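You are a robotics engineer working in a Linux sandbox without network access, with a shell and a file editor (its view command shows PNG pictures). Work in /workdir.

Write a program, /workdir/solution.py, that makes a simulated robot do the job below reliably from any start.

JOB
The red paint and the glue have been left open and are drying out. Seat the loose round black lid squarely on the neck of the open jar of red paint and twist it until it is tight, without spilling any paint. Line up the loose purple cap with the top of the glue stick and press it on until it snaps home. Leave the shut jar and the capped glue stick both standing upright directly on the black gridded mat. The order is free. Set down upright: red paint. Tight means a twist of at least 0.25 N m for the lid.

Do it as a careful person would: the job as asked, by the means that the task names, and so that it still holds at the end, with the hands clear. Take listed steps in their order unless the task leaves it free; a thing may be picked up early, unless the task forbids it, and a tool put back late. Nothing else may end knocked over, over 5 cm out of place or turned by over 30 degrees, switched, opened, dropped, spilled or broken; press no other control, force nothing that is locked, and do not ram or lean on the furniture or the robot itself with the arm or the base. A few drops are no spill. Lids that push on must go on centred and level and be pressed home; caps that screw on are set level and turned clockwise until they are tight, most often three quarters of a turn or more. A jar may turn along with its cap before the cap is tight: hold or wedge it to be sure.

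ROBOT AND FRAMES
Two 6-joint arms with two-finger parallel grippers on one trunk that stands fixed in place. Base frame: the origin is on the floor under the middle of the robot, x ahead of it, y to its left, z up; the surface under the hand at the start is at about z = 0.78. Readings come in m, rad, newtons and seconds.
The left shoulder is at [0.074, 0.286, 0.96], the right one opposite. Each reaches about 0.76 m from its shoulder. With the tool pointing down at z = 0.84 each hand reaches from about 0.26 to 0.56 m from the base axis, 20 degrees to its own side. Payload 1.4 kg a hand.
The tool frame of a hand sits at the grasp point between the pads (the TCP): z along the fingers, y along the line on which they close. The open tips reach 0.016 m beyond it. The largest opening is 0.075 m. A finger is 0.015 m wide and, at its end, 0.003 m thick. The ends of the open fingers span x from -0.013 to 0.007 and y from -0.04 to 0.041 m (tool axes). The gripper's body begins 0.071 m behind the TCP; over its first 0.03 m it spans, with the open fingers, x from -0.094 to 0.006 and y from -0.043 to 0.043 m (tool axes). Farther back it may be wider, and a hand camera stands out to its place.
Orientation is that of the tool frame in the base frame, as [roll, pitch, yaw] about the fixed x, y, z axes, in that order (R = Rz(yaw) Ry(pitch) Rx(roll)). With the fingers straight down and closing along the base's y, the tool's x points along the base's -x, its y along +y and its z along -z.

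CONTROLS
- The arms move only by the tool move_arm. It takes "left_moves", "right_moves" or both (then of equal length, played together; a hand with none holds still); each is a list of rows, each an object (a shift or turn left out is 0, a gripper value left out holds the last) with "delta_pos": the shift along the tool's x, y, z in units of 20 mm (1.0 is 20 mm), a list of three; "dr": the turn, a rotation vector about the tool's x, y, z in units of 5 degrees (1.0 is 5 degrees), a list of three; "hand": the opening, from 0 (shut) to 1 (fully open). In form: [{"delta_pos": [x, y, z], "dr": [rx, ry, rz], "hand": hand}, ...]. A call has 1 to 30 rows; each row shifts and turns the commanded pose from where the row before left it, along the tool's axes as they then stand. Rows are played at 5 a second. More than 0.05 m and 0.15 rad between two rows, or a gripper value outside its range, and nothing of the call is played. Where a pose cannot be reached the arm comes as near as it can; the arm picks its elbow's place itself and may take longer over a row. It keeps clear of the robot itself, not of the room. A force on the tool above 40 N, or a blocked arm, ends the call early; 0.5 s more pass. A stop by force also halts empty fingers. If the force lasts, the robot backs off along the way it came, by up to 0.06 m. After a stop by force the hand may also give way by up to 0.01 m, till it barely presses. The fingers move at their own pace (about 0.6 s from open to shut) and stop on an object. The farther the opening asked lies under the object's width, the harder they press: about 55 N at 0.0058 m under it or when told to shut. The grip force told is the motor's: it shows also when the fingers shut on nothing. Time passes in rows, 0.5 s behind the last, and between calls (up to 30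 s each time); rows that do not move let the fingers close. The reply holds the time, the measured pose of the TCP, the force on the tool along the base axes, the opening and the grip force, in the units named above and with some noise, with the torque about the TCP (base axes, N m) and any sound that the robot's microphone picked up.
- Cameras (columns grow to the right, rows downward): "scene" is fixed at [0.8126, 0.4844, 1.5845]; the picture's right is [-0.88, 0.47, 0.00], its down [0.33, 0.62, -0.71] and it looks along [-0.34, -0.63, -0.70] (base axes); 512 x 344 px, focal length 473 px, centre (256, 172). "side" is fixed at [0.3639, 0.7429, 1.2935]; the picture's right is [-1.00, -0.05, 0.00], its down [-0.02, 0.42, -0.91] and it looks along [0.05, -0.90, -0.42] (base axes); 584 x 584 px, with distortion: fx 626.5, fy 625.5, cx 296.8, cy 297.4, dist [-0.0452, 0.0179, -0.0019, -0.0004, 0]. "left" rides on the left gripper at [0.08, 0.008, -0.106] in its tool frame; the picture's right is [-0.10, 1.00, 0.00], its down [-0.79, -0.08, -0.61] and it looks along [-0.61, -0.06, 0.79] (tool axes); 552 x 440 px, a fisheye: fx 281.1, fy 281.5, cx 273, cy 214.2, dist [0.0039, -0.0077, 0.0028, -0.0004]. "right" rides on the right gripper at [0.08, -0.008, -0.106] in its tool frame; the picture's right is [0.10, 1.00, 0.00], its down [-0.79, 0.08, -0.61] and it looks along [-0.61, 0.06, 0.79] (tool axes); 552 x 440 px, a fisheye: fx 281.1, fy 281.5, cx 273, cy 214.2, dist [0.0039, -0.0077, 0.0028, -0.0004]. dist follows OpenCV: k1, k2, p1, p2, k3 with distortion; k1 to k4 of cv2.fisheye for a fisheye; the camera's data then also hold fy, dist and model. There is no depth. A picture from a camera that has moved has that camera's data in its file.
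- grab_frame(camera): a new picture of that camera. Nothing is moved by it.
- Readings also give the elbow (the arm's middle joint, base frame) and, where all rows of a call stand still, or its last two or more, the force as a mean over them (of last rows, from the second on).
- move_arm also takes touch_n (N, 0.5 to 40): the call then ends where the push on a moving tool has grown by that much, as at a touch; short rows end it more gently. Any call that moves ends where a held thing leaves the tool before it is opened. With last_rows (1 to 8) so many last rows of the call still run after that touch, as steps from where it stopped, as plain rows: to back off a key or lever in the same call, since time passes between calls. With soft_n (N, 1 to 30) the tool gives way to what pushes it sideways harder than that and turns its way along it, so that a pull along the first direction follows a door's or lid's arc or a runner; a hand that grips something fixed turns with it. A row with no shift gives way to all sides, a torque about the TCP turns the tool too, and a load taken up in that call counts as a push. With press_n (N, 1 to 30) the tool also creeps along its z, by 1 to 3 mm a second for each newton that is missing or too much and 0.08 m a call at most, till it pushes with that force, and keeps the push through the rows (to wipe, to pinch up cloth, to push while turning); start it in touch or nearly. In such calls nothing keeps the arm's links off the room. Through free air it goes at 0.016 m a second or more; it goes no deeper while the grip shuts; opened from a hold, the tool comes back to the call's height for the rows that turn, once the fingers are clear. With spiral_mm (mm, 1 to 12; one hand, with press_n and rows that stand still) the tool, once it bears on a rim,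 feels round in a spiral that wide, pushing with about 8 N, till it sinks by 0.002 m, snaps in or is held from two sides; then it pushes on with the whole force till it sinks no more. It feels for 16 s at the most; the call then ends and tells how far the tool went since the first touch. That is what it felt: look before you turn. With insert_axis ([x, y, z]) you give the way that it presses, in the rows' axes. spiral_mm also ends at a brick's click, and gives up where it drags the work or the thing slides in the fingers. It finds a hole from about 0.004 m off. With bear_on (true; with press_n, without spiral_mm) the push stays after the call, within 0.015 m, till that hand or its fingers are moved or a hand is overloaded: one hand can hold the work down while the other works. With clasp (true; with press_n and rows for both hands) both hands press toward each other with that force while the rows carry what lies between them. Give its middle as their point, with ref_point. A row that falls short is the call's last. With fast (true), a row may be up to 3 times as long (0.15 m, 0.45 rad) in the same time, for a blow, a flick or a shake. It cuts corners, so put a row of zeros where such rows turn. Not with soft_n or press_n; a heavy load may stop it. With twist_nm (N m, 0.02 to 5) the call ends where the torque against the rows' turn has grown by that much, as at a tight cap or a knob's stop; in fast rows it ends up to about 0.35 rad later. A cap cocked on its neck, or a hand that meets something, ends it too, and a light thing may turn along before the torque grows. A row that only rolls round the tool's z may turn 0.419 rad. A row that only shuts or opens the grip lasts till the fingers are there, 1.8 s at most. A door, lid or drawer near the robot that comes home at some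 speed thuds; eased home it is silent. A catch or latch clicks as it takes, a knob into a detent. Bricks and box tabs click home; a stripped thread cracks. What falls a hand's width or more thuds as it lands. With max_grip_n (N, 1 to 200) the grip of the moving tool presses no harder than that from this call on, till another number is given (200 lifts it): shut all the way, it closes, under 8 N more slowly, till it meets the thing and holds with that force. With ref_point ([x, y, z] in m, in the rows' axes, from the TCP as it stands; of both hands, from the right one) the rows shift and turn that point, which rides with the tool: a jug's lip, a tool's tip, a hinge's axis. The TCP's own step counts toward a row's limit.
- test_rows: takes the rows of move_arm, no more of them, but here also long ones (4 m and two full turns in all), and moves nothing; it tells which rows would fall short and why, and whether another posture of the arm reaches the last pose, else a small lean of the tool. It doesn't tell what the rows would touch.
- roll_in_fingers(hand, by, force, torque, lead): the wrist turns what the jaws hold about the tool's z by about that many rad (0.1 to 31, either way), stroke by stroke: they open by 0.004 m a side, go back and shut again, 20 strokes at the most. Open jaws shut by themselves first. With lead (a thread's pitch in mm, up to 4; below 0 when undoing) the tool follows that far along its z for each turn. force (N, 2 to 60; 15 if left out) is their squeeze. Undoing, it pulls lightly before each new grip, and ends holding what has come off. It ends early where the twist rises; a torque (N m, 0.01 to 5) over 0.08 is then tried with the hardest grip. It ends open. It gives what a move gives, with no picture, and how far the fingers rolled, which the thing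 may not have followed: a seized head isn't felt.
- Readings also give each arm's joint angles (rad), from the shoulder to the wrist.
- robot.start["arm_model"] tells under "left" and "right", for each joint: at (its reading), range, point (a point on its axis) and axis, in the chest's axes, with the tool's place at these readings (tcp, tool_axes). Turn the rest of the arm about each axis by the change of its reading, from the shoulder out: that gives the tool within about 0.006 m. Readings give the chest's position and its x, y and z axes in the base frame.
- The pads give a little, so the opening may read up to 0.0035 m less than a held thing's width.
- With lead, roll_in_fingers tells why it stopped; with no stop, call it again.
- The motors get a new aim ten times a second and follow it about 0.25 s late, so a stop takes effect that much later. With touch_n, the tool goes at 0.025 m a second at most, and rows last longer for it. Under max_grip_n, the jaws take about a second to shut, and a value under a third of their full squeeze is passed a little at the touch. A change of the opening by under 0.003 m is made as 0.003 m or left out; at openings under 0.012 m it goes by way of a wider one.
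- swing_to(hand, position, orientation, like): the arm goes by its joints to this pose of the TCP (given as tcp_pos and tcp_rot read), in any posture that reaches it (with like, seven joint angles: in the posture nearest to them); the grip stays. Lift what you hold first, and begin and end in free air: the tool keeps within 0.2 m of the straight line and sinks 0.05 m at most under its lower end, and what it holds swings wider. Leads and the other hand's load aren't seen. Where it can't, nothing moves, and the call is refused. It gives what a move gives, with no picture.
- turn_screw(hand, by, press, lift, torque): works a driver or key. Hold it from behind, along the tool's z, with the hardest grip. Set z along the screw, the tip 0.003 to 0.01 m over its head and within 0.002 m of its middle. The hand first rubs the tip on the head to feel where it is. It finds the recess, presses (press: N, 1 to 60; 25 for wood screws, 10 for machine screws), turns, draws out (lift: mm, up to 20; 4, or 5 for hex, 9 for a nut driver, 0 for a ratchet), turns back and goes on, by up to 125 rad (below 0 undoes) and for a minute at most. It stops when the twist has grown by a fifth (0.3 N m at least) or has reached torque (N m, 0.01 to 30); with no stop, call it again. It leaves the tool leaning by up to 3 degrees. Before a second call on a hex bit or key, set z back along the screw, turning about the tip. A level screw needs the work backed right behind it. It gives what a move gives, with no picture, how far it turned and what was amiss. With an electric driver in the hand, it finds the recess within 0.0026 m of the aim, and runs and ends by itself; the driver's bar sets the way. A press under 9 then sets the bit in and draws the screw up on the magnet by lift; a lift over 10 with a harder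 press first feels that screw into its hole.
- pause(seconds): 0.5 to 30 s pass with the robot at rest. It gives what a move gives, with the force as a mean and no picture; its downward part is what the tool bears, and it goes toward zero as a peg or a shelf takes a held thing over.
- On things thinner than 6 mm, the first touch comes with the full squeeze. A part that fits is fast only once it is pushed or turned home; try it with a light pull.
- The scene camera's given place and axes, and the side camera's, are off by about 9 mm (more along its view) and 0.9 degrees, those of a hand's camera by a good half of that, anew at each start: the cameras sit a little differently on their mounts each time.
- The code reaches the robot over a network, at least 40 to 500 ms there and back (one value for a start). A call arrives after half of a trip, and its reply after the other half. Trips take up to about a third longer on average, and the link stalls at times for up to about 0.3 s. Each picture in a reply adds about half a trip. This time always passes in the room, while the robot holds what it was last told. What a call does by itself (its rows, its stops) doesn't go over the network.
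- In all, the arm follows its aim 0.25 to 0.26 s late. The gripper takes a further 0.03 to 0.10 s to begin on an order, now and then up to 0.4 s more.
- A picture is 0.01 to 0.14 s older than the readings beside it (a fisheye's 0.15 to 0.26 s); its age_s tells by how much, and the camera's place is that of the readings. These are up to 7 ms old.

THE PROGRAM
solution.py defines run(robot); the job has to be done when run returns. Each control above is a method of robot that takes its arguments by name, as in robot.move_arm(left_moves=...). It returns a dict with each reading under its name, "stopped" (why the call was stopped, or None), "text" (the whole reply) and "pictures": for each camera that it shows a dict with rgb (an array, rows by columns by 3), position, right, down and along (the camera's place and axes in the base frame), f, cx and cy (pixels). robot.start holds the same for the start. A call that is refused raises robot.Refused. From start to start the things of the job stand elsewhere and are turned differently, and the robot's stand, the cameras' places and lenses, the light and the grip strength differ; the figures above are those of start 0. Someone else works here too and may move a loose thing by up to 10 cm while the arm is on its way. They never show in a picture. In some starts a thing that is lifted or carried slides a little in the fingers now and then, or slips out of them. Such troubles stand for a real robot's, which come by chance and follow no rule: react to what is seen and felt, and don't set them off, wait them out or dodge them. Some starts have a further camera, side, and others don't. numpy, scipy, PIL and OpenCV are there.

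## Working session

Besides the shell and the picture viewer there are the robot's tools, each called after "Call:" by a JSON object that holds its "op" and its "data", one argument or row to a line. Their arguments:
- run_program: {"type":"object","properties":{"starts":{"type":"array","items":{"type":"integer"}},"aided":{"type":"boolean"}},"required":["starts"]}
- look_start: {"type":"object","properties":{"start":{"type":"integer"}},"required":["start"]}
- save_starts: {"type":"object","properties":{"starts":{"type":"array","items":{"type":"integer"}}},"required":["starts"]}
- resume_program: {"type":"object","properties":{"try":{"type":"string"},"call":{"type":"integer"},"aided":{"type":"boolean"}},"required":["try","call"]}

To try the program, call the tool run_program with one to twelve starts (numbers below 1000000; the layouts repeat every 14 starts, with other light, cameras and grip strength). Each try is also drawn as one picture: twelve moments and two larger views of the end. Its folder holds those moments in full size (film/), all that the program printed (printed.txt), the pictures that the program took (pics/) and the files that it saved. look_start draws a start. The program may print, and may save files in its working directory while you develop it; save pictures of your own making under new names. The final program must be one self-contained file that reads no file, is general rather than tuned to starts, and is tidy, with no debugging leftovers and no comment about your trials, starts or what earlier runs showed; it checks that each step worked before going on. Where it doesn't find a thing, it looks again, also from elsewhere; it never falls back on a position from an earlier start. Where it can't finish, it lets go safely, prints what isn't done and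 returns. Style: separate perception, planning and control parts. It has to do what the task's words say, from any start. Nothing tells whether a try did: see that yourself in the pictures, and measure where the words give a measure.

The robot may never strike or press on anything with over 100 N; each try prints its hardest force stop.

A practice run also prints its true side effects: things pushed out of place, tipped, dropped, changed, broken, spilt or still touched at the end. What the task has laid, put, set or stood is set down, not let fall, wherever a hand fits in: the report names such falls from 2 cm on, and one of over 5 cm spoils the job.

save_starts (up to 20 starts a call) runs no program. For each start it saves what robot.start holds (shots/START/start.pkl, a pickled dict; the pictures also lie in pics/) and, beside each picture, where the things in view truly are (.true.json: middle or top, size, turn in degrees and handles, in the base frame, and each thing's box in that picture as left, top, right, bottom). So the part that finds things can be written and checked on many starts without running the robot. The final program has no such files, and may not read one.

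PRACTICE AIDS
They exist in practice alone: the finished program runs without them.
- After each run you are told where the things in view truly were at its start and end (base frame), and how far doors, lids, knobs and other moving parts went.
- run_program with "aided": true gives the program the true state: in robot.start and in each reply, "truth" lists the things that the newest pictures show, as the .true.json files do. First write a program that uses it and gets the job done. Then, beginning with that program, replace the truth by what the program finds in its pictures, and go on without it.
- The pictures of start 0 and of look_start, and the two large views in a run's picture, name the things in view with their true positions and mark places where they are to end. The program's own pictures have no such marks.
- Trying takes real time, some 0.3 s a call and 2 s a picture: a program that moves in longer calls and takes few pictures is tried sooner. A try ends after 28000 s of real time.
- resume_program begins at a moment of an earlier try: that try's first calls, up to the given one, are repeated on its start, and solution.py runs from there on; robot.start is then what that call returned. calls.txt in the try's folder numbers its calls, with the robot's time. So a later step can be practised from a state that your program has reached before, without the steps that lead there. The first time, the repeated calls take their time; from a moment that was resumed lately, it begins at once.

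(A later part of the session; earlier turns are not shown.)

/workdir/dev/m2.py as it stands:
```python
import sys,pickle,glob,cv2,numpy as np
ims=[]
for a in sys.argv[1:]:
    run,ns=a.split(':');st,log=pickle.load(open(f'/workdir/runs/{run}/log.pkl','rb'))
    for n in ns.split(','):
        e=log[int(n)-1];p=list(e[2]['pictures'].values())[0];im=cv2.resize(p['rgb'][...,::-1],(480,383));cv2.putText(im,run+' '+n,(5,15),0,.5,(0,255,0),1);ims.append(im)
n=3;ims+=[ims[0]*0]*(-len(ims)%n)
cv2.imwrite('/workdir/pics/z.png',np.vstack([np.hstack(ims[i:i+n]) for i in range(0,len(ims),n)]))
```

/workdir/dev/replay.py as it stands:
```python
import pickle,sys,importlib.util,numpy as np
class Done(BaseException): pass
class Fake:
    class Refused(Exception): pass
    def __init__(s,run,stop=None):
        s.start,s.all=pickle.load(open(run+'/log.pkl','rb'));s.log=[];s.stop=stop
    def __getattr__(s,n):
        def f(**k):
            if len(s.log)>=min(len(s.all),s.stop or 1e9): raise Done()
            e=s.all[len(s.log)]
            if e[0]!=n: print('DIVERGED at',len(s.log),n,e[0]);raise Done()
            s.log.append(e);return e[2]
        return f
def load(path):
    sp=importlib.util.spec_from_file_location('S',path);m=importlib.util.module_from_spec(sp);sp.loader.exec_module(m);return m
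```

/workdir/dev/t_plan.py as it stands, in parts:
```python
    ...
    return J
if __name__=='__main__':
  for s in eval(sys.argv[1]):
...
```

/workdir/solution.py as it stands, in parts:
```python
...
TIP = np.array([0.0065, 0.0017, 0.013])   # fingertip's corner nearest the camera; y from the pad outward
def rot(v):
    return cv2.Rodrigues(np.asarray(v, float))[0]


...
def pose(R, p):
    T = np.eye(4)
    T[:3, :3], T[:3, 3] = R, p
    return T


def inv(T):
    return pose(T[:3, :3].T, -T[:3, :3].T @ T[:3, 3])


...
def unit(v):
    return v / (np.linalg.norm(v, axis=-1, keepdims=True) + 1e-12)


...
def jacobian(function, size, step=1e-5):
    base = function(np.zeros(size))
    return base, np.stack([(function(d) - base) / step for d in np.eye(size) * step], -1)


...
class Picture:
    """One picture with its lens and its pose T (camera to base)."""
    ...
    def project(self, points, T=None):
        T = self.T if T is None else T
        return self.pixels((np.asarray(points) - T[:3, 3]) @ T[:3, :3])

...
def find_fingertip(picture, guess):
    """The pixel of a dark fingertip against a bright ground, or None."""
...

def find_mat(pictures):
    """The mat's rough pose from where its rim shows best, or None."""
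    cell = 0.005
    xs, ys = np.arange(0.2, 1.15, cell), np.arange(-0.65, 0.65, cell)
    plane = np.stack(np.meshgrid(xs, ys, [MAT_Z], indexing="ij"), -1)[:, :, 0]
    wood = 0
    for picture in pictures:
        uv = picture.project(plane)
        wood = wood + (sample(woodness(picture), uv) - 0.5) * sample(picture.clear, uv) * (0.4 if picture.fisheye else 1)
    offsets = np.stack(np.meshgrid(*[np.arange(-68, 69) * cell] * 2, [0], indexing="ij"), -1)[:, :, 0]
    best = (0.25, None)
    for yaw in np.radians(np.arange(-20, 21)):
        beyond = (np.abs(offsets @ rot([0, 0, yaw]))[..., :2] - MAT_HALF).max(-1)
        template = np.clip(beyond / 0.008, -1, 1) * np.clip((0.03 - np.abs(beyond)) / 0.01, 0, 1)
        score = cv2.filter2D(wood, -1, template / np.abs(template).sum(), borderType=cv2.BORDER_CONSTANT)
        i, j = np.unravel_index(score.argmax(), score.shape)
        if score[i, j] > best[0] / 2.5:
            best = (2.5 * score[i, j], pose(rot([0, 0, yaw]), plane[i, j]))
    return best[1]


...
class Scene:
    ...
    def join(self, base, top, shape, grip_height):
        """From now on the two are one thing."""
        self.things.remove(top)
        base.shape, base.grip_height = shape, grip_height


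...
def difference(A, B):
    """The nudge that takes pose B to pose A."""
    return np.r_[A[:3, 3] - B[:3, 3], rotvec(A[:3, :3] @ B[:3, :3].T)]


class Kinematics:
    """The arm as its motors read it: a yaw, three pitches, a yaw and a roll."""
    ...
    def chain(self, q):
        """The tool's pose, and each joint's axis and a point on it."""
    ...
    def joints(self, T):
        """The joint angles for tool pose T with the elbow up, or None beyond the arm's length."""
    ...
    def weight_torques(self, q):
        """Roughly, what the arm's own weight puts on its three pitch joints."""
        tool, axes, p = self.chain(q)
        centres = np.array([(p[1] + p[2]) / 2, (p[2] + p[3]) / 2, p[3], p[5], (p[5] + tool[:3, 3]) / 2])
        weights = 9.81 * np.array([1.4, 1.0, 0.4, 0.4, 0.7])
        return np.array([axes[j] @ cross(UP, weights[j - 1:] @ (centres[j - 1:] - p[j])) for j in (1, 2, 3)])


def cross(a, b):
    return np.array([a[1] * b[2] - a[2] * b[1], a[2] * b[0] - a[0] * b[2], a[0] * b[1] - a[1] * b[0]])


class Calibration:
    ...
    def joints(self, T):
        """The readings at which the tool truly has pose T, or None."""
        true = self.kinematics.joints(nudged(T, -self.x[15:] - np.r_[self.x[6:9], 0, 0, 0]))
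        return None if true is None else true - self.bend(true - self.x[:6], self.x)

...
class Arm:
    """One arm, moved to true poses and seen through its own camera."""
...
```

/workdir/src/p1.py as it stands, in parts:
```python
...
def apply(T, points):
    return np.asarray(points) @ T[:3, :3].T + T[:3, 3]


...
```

```bash
cd /workdir && cat > dev/joints.py <<'E'
import sys,pickle,numpy as np
sys.path.insert(0,'/workdir/dev');from replay import *
S=load('/workdir/solution.py')
np.set_printoptions(precision=1,suppress=True,linewidth=200)
run,h=sys.argv[1:3]
out,mounts,am,mat=pickle.load(open(f'/workdir/runs/{run}/truecam.pkl','rb'))
K=S.Kinematics({'arm_model':am,'chest position':[0,-.0001,.96]},h)
for o in out:
    if o['hand']!=h or o['H'] is None or o['hg']<.28*o['tried']: continue
    q=K.joints(o['T']@S.inv(mounts[h]));hs=np.array(o['hist']);d=np.zeros(6)
    for j in range(6):
        for k in range(len(hs)-2,-1,-1):
            if abs(hs[k,j]-hs[-1,j])>.01: d[j]=np.sign(hs[-1,j]-hs[k,j]);break
    print('%3d'%o['i'],' '.join('%5.2f'%v for v in o['q']),'| dq',' '.join('%5.2f'%v for v in np.degrees(q-o['q'])),'| tau',' '.join('%5.2f'%v for v in K.weight_torques(o['q'])),''.join('-0+'[int(v)+1] for v in d),o['ht'],o['hg'])
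E
python3 dev/joints.py 019_start7 right; python3 dev/joints.py 019_start7 left;echo; python3 dev/joints.py 019_start10 right; echo; python3 dev/joints.py 019_start11 left
```

```text
 12  0.19  0.82  0.91  1.26  1.57 -0.00 | dq -0.66 -6.44  9.24 -4.46 -0.20  2.11 | tau 11.11  5.03  0.10 ++--0- 115 773
 14  0.38  0.86  0.94  1.18  1.65  0.33 | dq  0.14 -6.39  9.49 -4.71 -0.02  2.84 | tau 11.34  5.08  0.13 +++-++ 51 731
 16  0.19  0.66  1.27  1.25  1.58 -0.32 | dq -0.82 -4.18  4.24 -1.54 -0.04  1.64 | tau  9.81  4.70 -0.21 --++-- 297 281
 18  0.38  0.32  1.65  1.21  1.56 -0.07 | dq -0.57 -4.19  2.81 -0.29  0.06  2.16 | tau  7.27  4.67 -0.22 +-+--+ 237 327
 20  0.17  0.38  1.91  0.74  1.57 -0.05 | dq -0.62 -4.76  4.09 -0.95 -0.25  1.77 | tau  7.52  4.41  0.03 -++--+ 369 163
 22  0.17  0.52  1.93  0.59  1.57 -0.05 | dq -0.64 -4.79  4.87 -1.79 -0.16  1.88 | tau  8.11  4.01  0.02 -++--+ 308 65
  3  0.52  0.87  0.84  1.08  1.57  0.00 | dq  1.38 -5.78 10.45 -9.02  1.38  1.18 | tau 11.67  5.34  0.42 -+--0- 91 842
  5  0.72  0.96  0.79  0.87  1.79  0.33 | dq  1.35 -5.14  9.61 -8.55  1.82  1.02 | tau 12.42  5.62  0.68 ++--++ 103 917
  7  0.56  0.80  0.99  1.23  1.48 -0.33 | dq  1.48 -4.65  8.04 -7.82  1.17  1.33 | tau 10.96  5.00  0.05 --++-- 217 689
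  9  0.77  0.65  1.09  1.34  1.54 -0.08 | dq  1.77 -3.64  5.93 -6.79  1.28  1.97 | tau  9.88  4.88 -0.06 +-++++ 246 720

 12  0.31  0.88  0.84  1.00  1.57 -0.00 | dq  0.51 -1.93  2.22 -2.23  0.43  0.97 | tau 11.82  5.46  0.53 ++--0- 74 934
 14  0.54  0.92  0.84  0.96  1.76  0.38 | dq  0.60 -1.32  1.35 -1.89  0.51  1.02 | tau 12.07  5.48  0.54 ++--++ 66 906
 16  0.36  0.89  0.86  1.37  1.56 -0.28 | dq  1.19 -1.33  1.70 -2.24  0.52  1.58 | tau 11.26  4.84 -0.10 --++-- 334 404
 18  0.54  0.62  1.16  1.40  1.57 -0.02 | dq  1.15 -0.15 -0.54 -1.28  0.30  1.88 | tau  9.52  4.73 -0.22 +-++++ 172 410
 20  0.36  0.24  2.17  0.21  1.55 -0.02 | dq  1.34 -1.83  0.36 -0.50  1.05  1.46 | tau  6.71  4.75  0.67 --+--+ 372 168
 28  0.37  0.44  2.14  0.04  1.56 -0.01 | dq  0.85 -1.83  0.62 -0.70  0.70  1.25 | tau  7.75  4.24  0.69 -+---+ 226 96
 30  0.37  0.38  2.12  0.13  1.56 -0.01 | dq  0.99 -1.78  0.63 -0.79  0.87  1.29 | tau  7.59  4.50  0.68 ---+-+ 254 125
 32  0.37  0.47  1.65  0.54  1.55 -0.01 | dq  0.90 -1.55  0.69 -1.18  0.87  1.23 | tau  9.06  5.35  0.63 ++-+-+ 351 668
 40  0.37  0.48  1.66  0.53  1.54 -0.00 | dq  1.04 -1.46  0.63 -1.18  0.85  1.25 | tau  9.09  5.30  0.61 ++-+-+ 352 609
 47  0.37  0.49  1.70  0.48  1.55 -0.00 | dq  0.98 -1.46  0.57 -1.04  0.88  1.22 | tau  9.09  5.22  0.61 +++--+ 326 537
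 55  0.37  0.40  1.69  0.60  1.55 -0.00 | dq  0.89 -1.35  0.41 -1.03  0.78  1.17 | tau  8.54  5.33  0.57 +--+++ 324 605
 57  0.37  0.45  1.70  0.58  1.56 -0.01 | dq  0.94 -1.34  0.47 -1.12  0.58  1.22 | tau  8.79  5.17  0.51 +++-+- 345 430
 59  0.37  0.57  1.70  0.46  1.56 -0.01 | dq  0.88 -1.41  0.72 -1.20  0.56  1.16 | tau  9.42  4.95  0.52 ++--++ 378 279
 64  0.37  0.59  1.70  0.44  1.56 -0.01 | dq  1.05 -1.37  0.54 -0.97  0.77  1.33 | tau  9.49  4.92  0.52 +++-++ 243 329
 66  0.37  0.56  1.67  0.51  1.56 -0.01 | dq  0.99 -1.24  0.40 -0.93  0.72  1.26 | tau  9.42  5.02  0.50 +--+++ 237 398
 68  0.20  0.83  1.18  0.71  1.57 -0.00 | dq  0.65 -1.64  1.58 -1.86  0.37  0.92 | tau 11.48  5.37  0.52 -+-+++ 0 570
 73  0.20  0.74  1.24  0.76  1.58 -0.00 | dq  0.67 -1.60  1.59 -1.99  0.41  1.03 | tau 10.98  5.37  0.50 --++++ 165 679
183  0.25  0.51  1.86  0.35  0.57 -1.04 | dq  0.16 -3.06  2.35 -1.00  0.73  0.09 | tau  8.72  4.66  0.48 +++--- 162 202
185  0.32  0.62  1.83  0.17  0.60 -0.90 | dq  0.23 -2.86  2.46 -0.99  0.66 -0.19 | tau  9.39  4.56  0.60 ++--++ 202 126

  3  0.43  0.89  0.85  0.92  1.57 -0.00 | dq -0.06 -4.47  7.90 -4.88 -1.10  1.19 | tau 11.98  5.57  0.63 -+--0- 60 846
  5  0.64  0.94  0.81  0.82  1.84  0.35 | dq  0.06 -3.98  7.65 -4.83 -0.68  1.16 | tau 12.41  5.69  0.75 ++--++ 3 884
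  7  0.46  0.84  0.93  1.21  1.54 -0.30 | dq -0.19 -3.68  5.89 -3.62 -1.19  1.29 | tau 11.24  5.07  0.12 --++-- 185 582
  9  0.68  0.72  0.99  1.39  1.59 -0.02 | dq -0.08 -2.81  4.14 -2.72 -1.10  1.71 | tau 10.31  4.85 -0.08 +-++++ 135 540
 77  0.40  0.43  1.85  0.54  1.59 -0.02 | dq -0.30 -3.03  3.55 -2.11 -1.06  1.39 | tau  8.21  4.80  0.38 +++-+- 255 245
 79  0.39  0.56  1.85  0.40  1.59 -0.02 | dq -0.16 -2.82  3.85 -2.64 -1.08  1.34 | tau  8.87  4.47  0.39 +++-+- 260 126
 82  0.39  0.57  1.85  0.39  1.59 -0.02 | dq -0.15 -2.78  3.62 -2.24 -1.04  1.38 | tau  8.91  4.44  0.39 +++-+- 243 67
 87  0.79  0.83  1.07  0.98  1.80  0.63 | dq  0.19 -2.02  3.49 -2.26 -0.59  1.71 | tau 11.34  5.24  0.31 ++-+++ 241 366
 94  0.79  0.81  1.14  0.93  1.81  0.63 | dq  0.36 -2.00  3.59 -2.39 -0.54  1.68 | tau 11.23  5.21  0.31 +---++ 196 319
101  0.79  0.81  1.17  0.88  1.82  0.64 | dq  0.34 -2.40  4.44 -3.27 -0.41  1.48 | tau 11.23  5.22  0.34 +-+-++ 79 324
105  0.76  0.79  1.23  0.83  1.37 -0.66 | dq -0.73 -2.80  5.04 -3.48 -1.42  0.93 | tau 11.11  5.19  0.36 ------ 6 243
110  0.80  0.84  1.15  0.90  1.82  0.65 | dq  0.25 -1.86  3.27 -2.23 -0.60  1.74 | tau 11.31  5.17  0.30 ++-+++ 216 283
114  0.77  0.81  1.21  0.84  1.39 -0.64 | dq -0.73 -2.86  5.16 -3.53 -1.33  0.89 | tau 11.18  5.19  0.34 --+--- 1 229
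119  0.80  0.84  1.14  0.90  1.82  0.65 | dq  0.29 -2.00  3.60 -2.46 -0.53  1.85 | tau 11.35  5.17  0.30 ++-+++ 207 280
123  0.77  0.81  1.20  0.84  1.39 -0.65 | dq -0.74 -2.88  5.33 -3.74 -1.41  0.83 | tau 11.21  5.19  0.34 --+--- 6 269
130  0.81  0.85  1.13  0.90  1.82  0.66 | dq  0.26 -1.98  3.55 -2.42 -0.57  1.68 | tau 11.41  5.17  0.30 ++-+++ 204 246
134  0.78  0.83  1.18  0.85  1.38 -0.63 | dq -0.72 -2.82  5.32 -3.74 -1.36  0.87 | tau 11.29  5.20  0.34 --+--- 12 260
137  0.77  0.76  1.12  0.99  1.38 -0.64 | dq -0.25 -3.06  5.28 -3.25 -1.06  1.17 | tau 10.96  5.24  0.31 ---+-- 148 398
```

```bash
cd /workdir && cat > dev/model.py <<'E'
import sys,pickle,glob,numpy as np
sys.path.insert(0,'/workdir/dev');from replay import *
S=load('/workdir/solution.py')
np.set_printoptions(precision=2,suppress=True,linewidth=220)
D=[]
for f in sorted(glob.glob('/workdir/runs/*/truecam.pkl')):
    out,mounts,am,mat=pickle.load(open(f,'rb'))
    for h in('left','right'):
        K=S.Kinematics({'arm_model':am,'chest position':[0,-.0001,.96]},h);o=[o for o in out if o['hand']==h and o['H'] is not None and o['hg']>.28*o['tried'] and (o['ht']>40 or o['hg']>.6*o['tried'])]
        for a in o:
            d=np.zeros(6);hs=np.array(a['hist'])
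            for k in range(1,len(hs)): d=np.clip(d+(hs[k]-hs[k-1])/.006,-1,1)
            a['d']=d;a['tau']=K.weight_torques(a['q'])
            C=np.linalg.inv(a['H']+1e-3*np.eye(6))*.1+np.diag([.0003]*3+[.001]*3)**2;a['W']=np.linalg.cholesky(np.linalg.inv(C)).T
        if len(o)>7: D.append((f.split('/')[-2]+h[0],K,mounts[h],o))
PAR=dict(off=[.04]*6,shift=[.02,.02,.01],turn=[.007]*3,sag=[.003]*3,tshift=[.003]*3,dir=[.005]*6,gsign=[.005],link=[.003]*2,scale=[.015]*6,tilt=[.005]*2,ecc=[.005]*12,ecc2=[.003]*12)
def cam(K,m,a,p):
    g=lambda n:p.get(n,np.zeros(len(PAR[n])));q=a['q']
    b=g('off')+np.r_[0,g('sag')*a['tau'],0,0]+g('dir')*a['d']+np.r_[0,0,0,g('gsign')*np.tanh(a['tau'][2]/.1),0,0]+g('scale')*(q-[.3,.6,1.4,.9,1.57,0])+g('ecc')[:6]*np.sin(q)+g('ecc')[6:]*np.cos(q)+g('ecc2')[:6]*np.sin(2*q)+g('ecc2')[6:]*np.cos(2*q)
    T,ax,pt=K.chain(q+b);T=T.copy();T[:3,3]+=g('link')[0]*S.unit(pt[2]-pt[1])+g('link')[1]*S.unit(pt[3]-pt[2])
    B=S.pose(np.eye(3),pt[0]);T=B@S.pose(S.rot(np.r_[g('tilt'),0]),g('shift'))@S.inv(B)@T
    return T@S.pose(S.rot(g('turn')),g('tshift'))@m
def fit(K,m,o,names):
    sp=np.concatenate([PAR[n] for n in names]);ix=np.cumsum([len(PAR[n]) for n in names])[:-1];un=lambda x:dict(zip(names,np.split(x,ix)));x=np.zeros(len(sp))
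    for _ in range(3):
        e,J=S.jacobian(lambda d:np.concatenate([a['W']@S.difference(cam(K,m,a,un(x+d)),a['T']) for a in o]),len(x));w=np.ones(len(e)) if _==0 else np.repeat(1/(1+(e.reshape(-1,6)**2).mean(1)/9),6)
        A=(J.T*w)@J+np.diag(sp**-2.);x-=np.linalg.solve(A,(J.T*w)@e+x/sp**2)
    e=np.array([a['W']@S.difference(cam(K,m,a,un(x)),a['T']) for a in o]);chi=(54*np.log1p((e**2).mean(1)/9)).sum()
    return un(x),chi+((x/sp)**2).sum()+np.linalg.slogdet(A*np.outer(sp,sp))[1]
if __name__=='__main__':
    base=['off','shift','turn','sag']
    for ex in sys.argv[1:]:
        ex=[e for e in ex.split(',') if e];r=[fit(K,m,o,base+ex) for n,K,m,o in D];print(ex,np.array([c for _,c in r]).round(0),round(sum(c for _,c in r)))
        if len(ex)>1 or not ex:
            for n in base+ex: v=np.array([p[n] for p,_ in r])*1e3;print('    ',n,'mean',v.mean(0).round(1),'sd',v.std(0).round(1))
E
(python3 dev/model.py , tshift dir gsign link > /tmp/a &  python3 dev/model.py scale tilt ecc ecc2 >/tmp/b; wait; cat /tmp/a /tmp/b)
```

```text
[] [ 603.  650.  461.  350. 1027.  269.  928.  418.  716.  746.] 6168
     off mean [ -2.6  -4.3  -5.5 -15.    5.5  13.7] sd [ 6.4  8.3 13.2 35.  16.3 41.3]
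     shift mean [-3.6  0.4 -0.7] sd [8.6 2.4 5.3]
     turn mean [-2.2 -0.3  1.6] sd [ 5.1  7.  30.9]
     sag mean [0.6 1.5 1.9] sd [0.6 2.5 2.2]
['tshift'] [ 447.  371.  379.  356. 1009.  263.  871.  417.  629.  487.] 5229
['dir'] [557. 606. 458. 324. 927. 261. 818. 373. 557. 730.] 5612
['gsign'] [ 600.  649.  465.  350. 1023.  267.  929.  421.  718.  750.] 6171
['link'] [605. 642. 463. 352. 948. 274. 922. 414. 653. 713.] 5985
['scale'] [608. 595. 439. 322. 956. 277. 909. 383. 628. 704.] 5820
['tilt'] [598. 629. 425. 334. 981. 259. 662. 386. 633. 625.] 5532
['ecc'] [588. 598. 442. 314. 953. 270. 900. 372. 626. 697.] 5760
['ecc2'] [580. 598. 438. 315. 970. 271. 885. 367. 626. 674.] 5724
```

```bash
cd /workdir && python3 - <<'E'
import pickle,glob,numpy as np
for f in sorted(glob.glob('runs/019*/log.pkl')):
    st,log=pickle.load(open(f,'rb'));print(f,st['chest position'],st['chest axes'],st['arm_model']['left']['point'][0],st['arm_model']['left']['axis'][0],[e[2].get('chest axes') for e in log if e[0]=='move_arm'][-1])
E
(python3 dev/model.py tshift,tilt,dir tshift,tilt,dir,link > /tmp/a &  python3 dev/model.py tshift,tilt,dir,scale tshift,tilt,dir,ecc2 | grep -v mean >/tmp/b; wait; cat /tmp/a /tmp/b)
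```

```text
runs/019_start10/log.pkl [-0.0002, 0.0001, 0.96] [[1.0, -0.0002, 0.0], [0.0002, 1.0, 0.0], [0.0, 0.0, 1.0]] [0.06, 0.3, -0.0409] [0.0, 0.0, -1.0] [[1.0, 0.0, 0.0001], [0.0, 1.0, 0.0], [-0.0001, 0.0, 1.0]]
runs/019_start11/log.pkl [-0.0, 0.0001, 0.9599] [[1.0, -0.0002, 0.0], [0.0002, 1.0, 0.0], [0.0, 0.0, 1.0]] [0.06, 0.3, -0.0409] [0.0, 0.0, -1.0] [[1.0, 0.0, 0.0003], [0.0, 1.0, -0.0001], [-0.0003, 0.0001, 1.0]]
runs/019_start12/log.pkl [0.0, 0.0001, 0.9601] [[1.0, -0.0002, 0.0], [0.0002, 1.0, 0.0], [0.0, 0.0, 1.0]] [0.06, 0.3, -0.0409] [0.0, 0.0, -1.0] [[1.0, 0.0, 0.0], [0.0, 1.0, 0.0], [0.0, 0.0, 1.0]]
runs/019_start13/log.pkl [-0.0002, 0.0001, 0.9599] [[1.0, -0.0002, 0.0], [0.0002, 1.0, 0.0], [0.0, 0.0, 1.0]] [0.06, 0.3, -0.0409] [0.0, 0.0, -1.0] [[1.0, 0.0, 0.0], [0.0, 1.0, 0.0], [0.0, 0.0, 1.0]]
runs/019_start4/log.pkl [-0.0001, -0.0, 0.96] [[1.0, -0.0002, 0.0], [0.0002, 1.0, 0.0], [0.0, 0.0, 1.0]] [0.06, 0.3, -0.0409] [0.0, 0.0, -1.0] [[1.0, 0.0, 0.0], [0.0, 1.0, 0.0], [0.0, 0.0, 1.0]]
runs/019_start7/log.pkl [-0.0002, -0.0, 0.9599] [[1.0, -0.0002, 0.0], [0.0002, 1.0, 0.0], [0.0, 0.0, 1.0]] [0.06, 0.3, -0.0409] [0.0, 0.0, -1.0] [[1.0, 0.0, 0.0001], [0.0, 1.0, 0.0], [-0.0001, 0.0, 1.0]]
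['tshift', 'tilt', 'dir'] [342. 309. 255. 288. 851. 245. 484. 279. 444. 273.] 3769
     off mean [ -3.1   6.8  -3.7 -11.1  -0.5  15.4] sd [ 5.4  9.4 12.5 33.1 16.3 37.2]
     shift mean [-3.3 -0.1 -1.6] sd [8.3 2.2 2.1]
     turn mean [-3.3 -1.6  0.1] sd [5.3 6.1 1.4]
     sag mean [0.5 0.4 3.4] sd [0.3 1.2 1.8]
     tshift mean [-0.6  0.4  0.1] sd [2.1 2.5 4.1]
     tilt mean [ -0.3 -12.1] sd [2.5 4.2]
     dir mean [-2.3 -0.5 -0.2 -0.3 -1.  -0.3] sd [0.2 0.2 0.3 0.5 0.4 0.5]
['tshift', 'tilt', 'dir', 'link'] [349. 312. 258. 279. 812. 248. 481. 286. 445. 273.] 3742
     off mean [ -3.1   7.1  -3.6 -10.1  -0.6  15.4] sd [ 5.4 11.  12.5 32.7 16.3 37.1]
     shift mean [-3.1 -0.4 -2.5] sd [8.5 2.2 2.2]
     turn mean [-3.3 -1.6  0.1] sd [5.3 6.  1.3]
     sag mean [0.4 0.3 3.5] sd [0.4 1.3 1.7]
     tshift mean [-0.7  0.4 -0. ] sd [2.1 2.5 4.2]
     tilt mean [ -0.2 -11.9] sd [2.5 4.2]
     dir mean [-2.2 -0.4 -0.2 -0.2 -1.  -0.3] sd [0.2 0.2 0.3 0.5 0.4 0.5]
     link mean [ 0.4 -0.5] sd [1.1 0.8]
['tshift', 'tilt', 'dir', 'scale'] [357. 315. 263. 260. 792. 255. 486. 285. 446. 290.] 3748
['tshift', 'tilt', 'dir', 'ecc2'] [350. 310. 258. 257. 811. 247. 473. 279. 447. 282.] 3716
```

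```bash
cd /workdir && cat > dev/addcmd.py <<'E'
import sys,pickle,glob,numpy as np
sys.path.insert(0,'/workdir/dev');from replay import *
S=load('/workdir/solution.py')
from scipy.spatial.transform import Rotation as Ro
for run in sys.argv[1:]:
    st,log=pickle.load(open(f'/workdir/runs/{run}/log.pkl','rb'));d=pickle.load(open(f'/workdir/runs/{run}/truecam.pkl','rb'))
    K={h:S.Kinematics(st,h) for h in('left','right')};rd=lambda r,h:S.pose(Ro.from_euler('xyz',r[h+'_tcp_rot']).as_matrix(),r[h+'_tcp_pos'])
    C={h:rd(st,h) for h in K};by={o['i']:o for o in d[0]}
    for i,(n,k,rep) in enumerate(log):
        for h in K:
            for r in k.get(h+'_moves',[]): C[h]=C[h]@S.pose(S.rot(np.radians(5*np.array(r['dr']))),np.array(r['delta_pos'])*.02)
            if h+'_moves' in k and rep['stopped']: C[h]=rd(rep,h)
        if i+1 in by: o=by[i+1];o['cmd']=K[o['hand']].joints(C[o['hand']])
    pickle.dump(d,open(f'/workdir/runs/{run}/truecam.pkl','wb'))
E
python3 dev/addcmd.py 019_start4 019_start7 019_start10 019_start11 019_start12 019_start13
python3 - <<'E'
import sys;sys.path.insert(0,'/workdir/dev')
from model import *
names=['off','shift','turn','sag','tshift','tilt']
for n,K,m,o in D[:1]+D[4:5]+D[7:8]:
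    p,c=fit(K,m,o,names+['dir']);p2=dict(p);p2['dir']=p['dir']*0;print(n,c)
    for a in o:
        T=cam(K,m,a,p2);e=S.difference(a['T'],T);r=S.unit((T[:3,3]-K.points[0])*[1,1,0]);t=np.cross(S.UP,r);L=np.linalg.norm((T[:3,3]-K.points[0])[:2])
        print('%3d J1err %5.1f  d %4.1f  cmd-q %5.1f | rad %4.1f z %4.1f rot'%(a['i'],-1e3*(e[:3]@t)/L*(1 if n[-1]=='l' else -1),a['d'][0],1e3*(a['cmd']-a['q'])[0],e[:3]@r*1e3,e[2]*1e3),(e[3:]*1e3).round(0),'chi %.1f'%np.sqrt(((a['W']@S.difference(cam(K,m,a,p),a['T']))**2).mean()))
E
```

```text
019_start10l 342.0963585822267
  3 J1err   1.8  d -1.0  cmd-q  -2.3 | rad -0.1 z -0.1 rot [-3. -2. -4.] chi 0.9
  5 J1err  -2.4  d  1.0  cmd-q   3.9 | rad -0.5 z  0.2 rot [-2.  1. -0.] chi 1.1
  7 J1err   2.2  d -1.0  cmd-q  -2.6 | rad  0.1 z  0.4 rot [ 0. -0. -2.] chi 0.6
  9 J1err  -3.1  d  1.0  cmd-q   3.5 | rad  0.4 z -0.1 rot [-0.  1.  2.] chi 0.8
 76 J1err  -3.4  d  1.0  cmd-q  -1.3 | rad -0.0 z  0.0 rot [-2. -1.  2.] chi 0.6
 78 J1err   3.3  d -0.5  cmd-q  -2.7 | rad  0.1 z -0.3 rot [ 1. -1.  0.] chi 0.9
 87 J1err  -4.4  d -1.0  cmd-q  -0.5 | rad -0.6 z  3.4 rot [ 9.  1. -2.] chi 2.8
 92 J1err  -1.9  d  0.9  cmd-q   2.1 | rad -0.0 z  0.5 rot [-1.  2.  2.] chi 0.5
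101 J1err  -2.0  d  1.0  cmd-q   2.4 | rad  0.1 z -0.0 rot [-2.  1.  3.] chi 0.6
111 J1err  -1.7  d  0.8  cmd-q   0.9 | rad -0.8 z -0.2 rot [-2. -2. -1.] chi 1.5
113 J1err   1.2  d  0.7  cmd-q   1.1 | rad  0.9 z  0.5 rot [0. 4. 1.] chi 2.0
123 J1err  -0.2  d  0.3  cmd-q   0.2 | rad -0.5 z -0.0 rot [-1. -2. -1.] chi 1.3
125 J1err  -0.7  d  0.3  cmd-q  -0.4 | rad -0.2 z -0.0 rot [-1.  2. -2.] chi 1.1
134 J1err   0.3  d -0.4  cmd-q   0.7 | rad -0.2 z -0.1 rot [-1.  2.  0.] chi 1.3
140 J1err  -0.3  d -0.3  cmd-q   0.4 | rad  0.2 z  0.3 rot [-0.  1.  1.] chi 1.0
148 J1err  -3.4  d  1.0  cmd-q   0.3 | rad -0.4 z -0.2 rot [-1. -0.  1.] chi 1.1
156 J1err  -2.2  d  1.0  cmd-q   0.7 | rad  0.2 z  0.2 rot [-1.  2.  4.] chi 0.9
165 J1err  -0.8  d  0.8  cmd-q   1.7 | rad  1.1 z  0.2 rot [0. 2. 3.] chi 1.8
172 J1err   2.9  d -1.0  cmd-q  -3.3 | rad -0.5 z -0.7 rot [ 3. -2. -1.] chi 1.6
175 J1err   2.7  d -0.8  cmd-q  -2.3 | rad -0.1 z -0.3 rot [ 2. -3. -2.] chi 0.7
177 J1err  -2.1  d  1.0  cmd-q   1.8 | rad  0.4 z -0.0 rot [ 2. -0.  2.] chi 0.6
019_start12l 850.5434536016116
  3 J1err   2.0  d -1.0  cmd-q  -4.4 | rad -0.8 z  0.1 rot [-3. -1. -2.] chi 1.5
  5 J1err  -3.5  d  1.0  cmd-q   6.3 | rad -0.8 z -0.6 rot [-2.  1. -1.] chi 2.3
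  7 J1err   2.2  d -1.0  cmd-q  -3.3 | rad -0.2 z  0.2 rot [-0. -1. -2.] chi 0.5
  9 J1err  -4.1  d  1.0  cmd-q  -1.3 | rad  0.4 z -0.5 rot [-1. -0.  2.] chi 1.4
 57 J1err  -4.0  d  1.0  cmd-q  -1.6 | rad -0.1 z  0.6 rot [-1. -1. -0.] chi 1.2
 59 J1err  -0.1  d  0.5  cmd-q   0.1 | rad -0.5 z  1.0 rot [ 1. -0. -1.] chi 1.4
 65 J1err  -0.4  d  0.4  cmd-q  -3.0 | rad -0.2 z  1.1 rot [-1.  2. -3.] chi 1.7
 74 J1err   1.5  d -0.9  cmd-q   0.1 | rad -0.0 z -1.1 rot [-1. -1. -2.] chi 1.0
 76 J1err   0.9  d  1.0  cmd-q  -0.4 | rad -0.4 z  0.8 rot [0. 3. 4.] chi 1.9
 78 J1err   0.2  d  1.0  cmd-q  -1.1 | rad -0.7 z  1.8 rot [1. 3. 6.] chi 3.1
 81 J1err   2.5  d  0.7  cmd-q  -0.1 | rad -0.8 z  1.9 rot [1. 4. 4.] chi 3.4
 83 J1err   4.0  d  0.4  cmd-q   1.8 | rad -0.4 z  0.4 rot [1. 5. 2.] chi 2.9
 85 J1err  -5.2  d  1.0  cmd-q  -2.5 | rad  0.1 z -0.0 rot [-0.  2.  0.] chi 1.3
 87 J1err  -4.7  d  1.0  cmd-q   1.4 | rad  0.4 z  0.9 rot [1. 4. 3.] chi 1.4
 99 J1err  -1.6  d  0.3  cmd-q  -0.4 | rad  0.0 z  0.6 rot [ 1.  4. -2.] chi 1.6
109 J1err  -1.2  d  0.2  cmd-q  -2.3 | rad -0.3 z -3.6 rot [  1. -10.   0.] chi 5.0
113 J1err  -2.8  d  0.4  cmd-q   3.4 | rad  1.0 z -0.1 rot [ 0. -2.  2.] chi 1.8
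124 J1err  -0.8  d -0.4  cmd-q   1.0 | rad -1.0 z -3.9 rot [-0. -8. -2.] chi 4.7
128 J1err  -0.5  d  1.0  cmd-q  -0.3 | rad -0.9 z -1.1 rot [ 2. -6.  4.] chi 2.7
136 J1err   3.7  d -1.0  cmd-q  -2.5 | rad -0.6 z -2.0 rot [ 0. -3. -3.] chi 2.5
140 J1err  -1.2  d  0.9  cmd-q   0.5 | rad  0.1 z -0.4 rot [ 1. -3.  4.] chi 1.3
146 J1err  -2.5  d -0.8  cmd-q  -2.6 | rad -0.2 z -0.5 rot [ 0.  1. -4.] chi 1.6
150 J1err   3.5  d  0.4  cmd-q   3.6 | rad -0.6 z  0.3 rot [ 3. -3.  2.] chi 2.2
153 J1err   4.5  d -0.2  cmd-q  -3.6 | rad  0.4 z -0.7 rot [ 0. -0.  1.] chi 1.2
156 J1err   2.9  d -0.8  cmd-q   0.2 | rad  0.7 z -0.0 rot [ 3. -3. -0.] chi 1.8
158 J1err  -2.3  d  1.0  cmd-q   1.6 | rad  0.4 z  0.4 rot [0. 0. 3.] chi 0.7
193 J1err   2.9  d -1.0  cmd-q  -2.5 | rad  0.0 z -0.2 rot [ 1. -0. -2.] chi 0.6
195 J1err  -5.4  d  1.0  cmd-q  -0.7 | rad  0.8 z  0.1 rot [-2.  2.  2.] chi 1.6
197 J1err  -2.4  d  0.2  cmd-q   0.9 | rad  0.1 z  1.0 rot [ 1.  1. -2.] chi 1.5
201 J1err  -0.7  d  0.1  cmd-q  -0.8 | rad  0.4 z  0.5 rot [0. 2. 0.] chi 1.2
203 J1err  26.9  d  0.0  cmd-q   0.6 | rad  0.2 z -1.3 rot [ 2. -3. 10.] chi 4.4
206 J1err   0.6  d -1.0  cmd-q  -2.6 | rad  0.0 z  0.2 rot [-2. -2. -3.] chi 1.2
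211 J1err   0.7  d -0.7  cmd-q  -0.5 | rad -0.2 z -0.9 rot [-2. -2. -0.] chi 1.3
019_start13r 279.2440005720344
 12 J1err  -2.2  d  1.0  cmd-q   3.0 | rad -0.0 z -0.2 rot [ 1. -0. -3.] chi 0.5
 14 J1err  -1.8  d  1.0  cmd-q   6.0 | rad -0.1 z -0.3 rot [ 1.  1. -2.] chi 0.5
 16 J1err   3.3  d -1.0  cmd-q  -1.9 | rad -0.1 z  0.1 rot [-1. -1.  2.] chi 0.4
 18 J1err  -3.3  d  1.0  cmd-q  -1.7 | rad -0.1 z -0.0 rot [ 2. -0. -2.] chi 0.7
 20 J1err   2.7  d -1.0  cmd-q  -1.0 | rad  0.0 z  0.5 rot [ 1.  2. -0.] chi 1.4
 22 J1err   2.7  d -1.0  cmd-q  -6.1 | rad -0.1 z  0.2 rot [ 2. -0.  2.] chi 0.3
 25 J1err   3.0  d -1.0  cmd-q  -2.4 | rad -0.2 z -0.2 rot [ 1. -0.  2.] chi 0.7
 27 J1err   0.7  d -0.6  cmd-q  -2.5 | rad -0.5 z -0.1 rot [2. 1. 1.] chi 1.3
 30 J1err  -1.0  d  1.0  cmd-q   1.9 | rad -0.3 z -0.0 rot [-1. -1. -3.] chi 0.8
 39 J1err   0.2  d  0.5  cmd-q  -1.1 | rad -0.1 z  0.1 rot [-0.  1.  0.] chi 1.0
 49 J1err  -2.6  d  1.0  cmd-q  -4.2 | rad  0.1 z  0.3 rot [ 1.  0. -3.] chi 0.6
 56 J1err  -2.5  d  1.0  cmd-q  -0.8 | rad  0.1 z -0.1 rot [ 0.  1. -2.] chi 0.4
 58 J1err  -3.9  d  1.0  cmd-q   2.8 | rad  0.0 z -0.1 rot [ 0.  0. -2.] chi 0.6
 60 J1err  -5.7  d  1.0  cmd-q  -4.1 | rad -0.1 z -0.5 rot [ 1. -1.  0.] chi 1.7
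 65 J1err   0.1  d  0.7  cmd-q  -3.8 | rad  0.3 z  0.7 rot [ 0.  2. -4.] chi 1.4
 67 J1err  -1.8  d  0.9  cmd-q  -1.3 | rad  0.2 z  0.1 rot [-0.  2. -3.] chi 0.8
 74 J1err   2.0  d -0.9  cmd-q  -3.5 | rad  0.1 z  0.1 rot [-1. -0.  1.] chi 0.5
146 J1err  -2.5  d  1.0  cmd-q  -1.9 | rad  0.2 z  0.2 rot [-2. -2. -2.] chi 0.8
148 J1err  -2.4  d  1.0  cmd-q   4.3 | rad -0.4 z  0.0 rot [-3. -2. -2.] chi 0.9
179 J1err   2.4  d -1.0  cmd-q -11.2 | rad  0.8 z -0.6 rot [-2. -1.  5.] chi 1.7
```

```bash
cd /workdir && python3 dev/m2.py 019_start7:20,22 && python3 - <<'E'
import sys;sys.path.insert(0,'/workdir/dev')
from model import *
out,mounts,am,mat=pickle.load(open('runs/019_start7/truecam.pkl','rb'))
for o in out[-2:]:
    T=o['T']@S.inv(mounts['right']);print(o['i'],S.apply(T,S.GRIP)*1e3,np.degrees(S.Rotation.from_matrix(T[:3,:3]).as_euler('xyz')),'cap in tool',S.apply(S.inv(T),[.38,-.25,.797])*1e3)
print(mounts['right'][:3,3]*1e3)
st,log=pickle.load(open('runs/019_start7/log.pkl','rb'))
for i in (20,22,23,24,25,26,27,28,29): print(i+1,log[i][2]['right_tcp_pos'],log[i][2]['right_ft_force'])
import cv2
a=cv2.imread('pics/z.png')[:,:960];b=cv2.imread(sorted(glob.glob('runs/019_start7/film/*'))[-1]);print(sorted(glob.glob('runs/019_start7/film/*')))
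cv2.imwrite('pics/z.png',np.hstack([a,cv2.resize(b,(570,383))]))
E
```

```text
20 [ 367.62 -249.28  846.59] [ 179.84    7.93 -169.81] cap in tool [-3.1  -3.04 57.77]
22 [ 377.99 -250.16  799.12] [ 180.      7.73 -170.  ] cap in tool [ 0.3  -0.19  9.38]
[  78.45   -7.5  -104.39]
21 [0.391, -0.2461, 0.7969] [-2.1, -0.4, 1.7]
23 [0.3914, -0.2463, 0.7958] [-4.0, 0.4, 1.0]
24 [0.3916, -0.2463, 0.7956] [-4.0, 0.0, 1.9]
25 [0.3917, -0.2462, 0.7956] [-2.4, 0.3, 2.2]
26 [0.3917, -0.2462, 0.7955] [-4.9, -0.2, 3.1]
27 [0.3918, -0.2462, 0.7955] [-1.6, 0.4, 3.6]
28 [0.3918, -0.2461, 0.7954] [-3.3, 0.2, 4.0]
29 [0.392, -0.2456, 0.7952] [-1.9, -0.6, 4.9]
30 [0.3964, -0.2454, 0.7952] [-1.6, 0.3, 4.0]
['runs/019_start7/film/00_0s.png', 'runs/019_start7/film/01_10s.png', 'runs/019_start7/film/02_19s.png', 'runs/019_start7/film/03_31s.png', 'runs/019_start7/film/04_36s.png', 'runs/019_start7/film/05_44s.png', 'runs/019_start7/film/06_44s.png', 'runs/019_start7/film/07_52s.png', 'runs/019_start7/film/08_59s.png', 'runs/019_start7/film/09_66s.png', 'runs/019_start7/film/10_71s.png', 'runs/019_start7/film/11_71s.png']
```

View /workdir/pics/z.png

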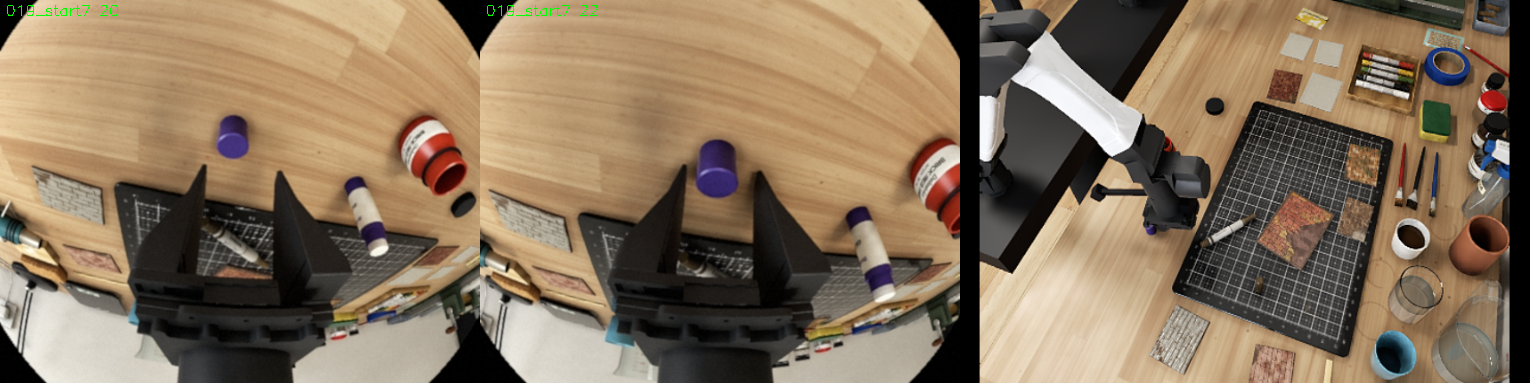

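```bash
cd /workdir && cat > dev/ov.py <<'E'
import sys;sys.path.insert(0,'/workdir/dev')
import pickle,numpy as np,cv2
from replay import *
S=load('/workdir/solution.py');ims=[]
for a in sys.argv[1:]:
    run,ns=a.split(':');st,log=pickle.load(open(f'/workdir/runs/{run}/log.pkl','rb'));out,mounts,am,mat=pickle.load(open(f'runs/{run}/truecam.pkl','rb'))
    for n in ns.split(','):
        o=[o for o in out if o['i']==int(n)][0];p=S.Picture(log[int(n)-1][2]['pictures'][o['hand']]);m=mounts[o['hand']]
        c=p.project([0,0,.005],m).astype(int);x0,y0=c[0]-90,c[1]-70;z=4
        im=cv2.resize(p.rgb[y0:y0+130,x0:x0+180,::-1].astype(np.uint8),None,fx=z,fy=z,interpolation=cv2.INTER_CUBIC)
        for s in(-1,1):
            for P,col in(([.0065,s*(o['gap']/2+.0017),.013],(0,255,0)),([.002,s*o['gap']/2,.007],(0,0,255))):
                u=(p.project(P,m)-(x0,y0)+.5)*z;cv2.circle(im,tuple(u.astype(int)),3,col,-1)
        cv2.putText(im,a[4:11]+' '+n+' gap %.1f'%(o['gap']*1e3),(5,15),0,.5,(0,255,0),1);ims.append(im)
cv2.imwrite('pics/z.png',np.vstack([np.hstack(ims[i:i+2]) for i in range(0,len(ims),2)]))
E
python3 dev/ov.py 019_start7:22,18 019_start13:22,25; python3 - <<'E'
import sys;sys.path.insert(0,'/workdir/dev')
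import pickle,numpy as np,glob
from replay import *
S=load('/workdir/solution.py');np.set_printoptions(precision=1,suppress=True,linewidth=200)
class R:pass
for f in sorted(glob.glob('runs/019*/log.pkl')):
    st,log=pickle.load(open(f,'rb'));r=R();r.start=st
    for h in('left','right'):
        a=S.Arm(r,h,np.eye(4));m=pickle.load(open(f.replace('log','truecam'),'rb'))[1][h]
        print(f[9:17],h,len(a.mounts),a.given_mount[:3,3]*1e3,S.difference(m,a.given_mount)*1e3)
E
```

```text
start10/ left 0 [  80.1    6.6 -106.3] [0. 0. 0. 0. 0. 0.]
start10/ right 0 [  79.5   -8.4 -106.1] [0. 0. 0. 0. 0. 0.]
start11/ left 0 [  79.9    6.3 -106.2] [0. 0. 0. 0. 0. 0.]
start11/ right 0 [  78.5   -8.2 -106.9] [ 1.7 -0.6  1.   1.6  0.4 -2.3]
start12/ left 1 [  78.4    7.2 -106.2] [-1.5 -2.4 -2.5  4.1 -0.5 -6. ]
start12/ right 1 [  79.1   -7.3 -106.5] [-4.7 -2.7  0.2  0.5 -0.8  0.5]
start13/ left 0 [  79.     6.5 -106. ] [  3.7   3.    1.4  15.5   0.8 -25. ]
start13/ right 0 [  78.6   -7.4 -106.8] [ 8.3 -3.8 -6.1  1.7  0.8 -1.6]
start4/l left 0 [  78.6    7.6 -106.1] [ 1.4 -0.3  2.  -2.7  0.4  4.4]
start4/l right 0 [  79.3   -7.5 -106.6] [0. 0. 0. 0. 0. 0.]
start7/l left 0 [  79.4    9.4 -106.1] [ 9.4 -0.2 -7.   0.9  0.9 -0.8]
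start7/l right 0 [  78.4   -7.5 -104.4] [0. 0. 0. 0. 0. 0.]
```

View /workdir/pics/z.png

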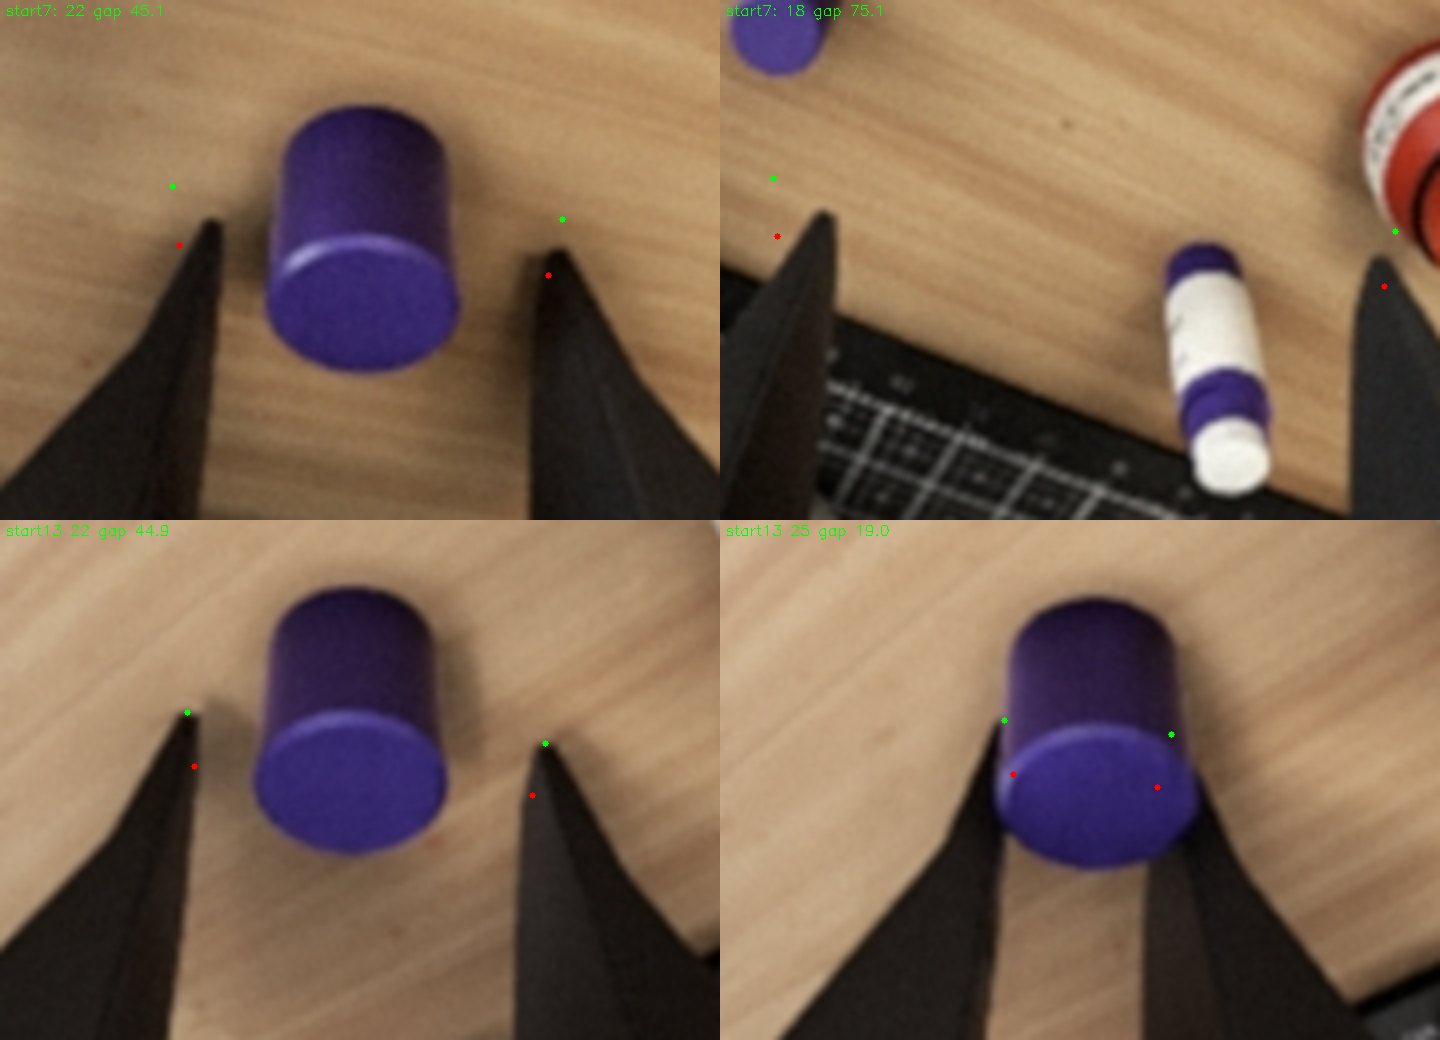

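```bash
cd /workdir && ls shots | wc -l && python3 - <<'E'
import sys;sys.path.insert(0,'/workdir/dev')
import pickle,numpy as np,glob,cv2
from replay import *
S=load('/workdir/solution.py');np.set_printoptions(precision=1,suppress=True,linewidth=200)
class R:pass
ims=[]
for f in sorted(glob.glob('runs/019*/log.pkl')):
    st,log=pickle.load(open(f,'rb'));r=R();r.start=st
    for h in('left','right'):
        a=S.Arm(r,h,np.eye(4));p=S.Picture(st['pictures'][h])
        tips = np.array([[S.TIP[0], side * (a.gap / 2 + S.TIP[1]), S.TIP[2]] for side in (-1, 1)]);uv=p.project(tips,a.given_mount);seen=[S.find_fingertip(p,u) for u in uv]
        im=p.rgb[...,::-1].astype(np.uint8).copy()
        for u,s in zip(uv,seen): cv2.circle(im,tuple(u.astype(int)),2,(0,255,0) if s is not None else (0,0,255),-1)
        im=im[110:260,130:430].copy();cv2.putText(im,f[14:16]+h[0]+str(len(a.mounts)),(5,15),0,.5,(0,255,0),1);ims.append(im)
cv2.imwrite('pics/z.png',np.vstack([np.hstack(ims[i:i+4]) for i in range(0,12,4)]))
E
```

```text
20
```

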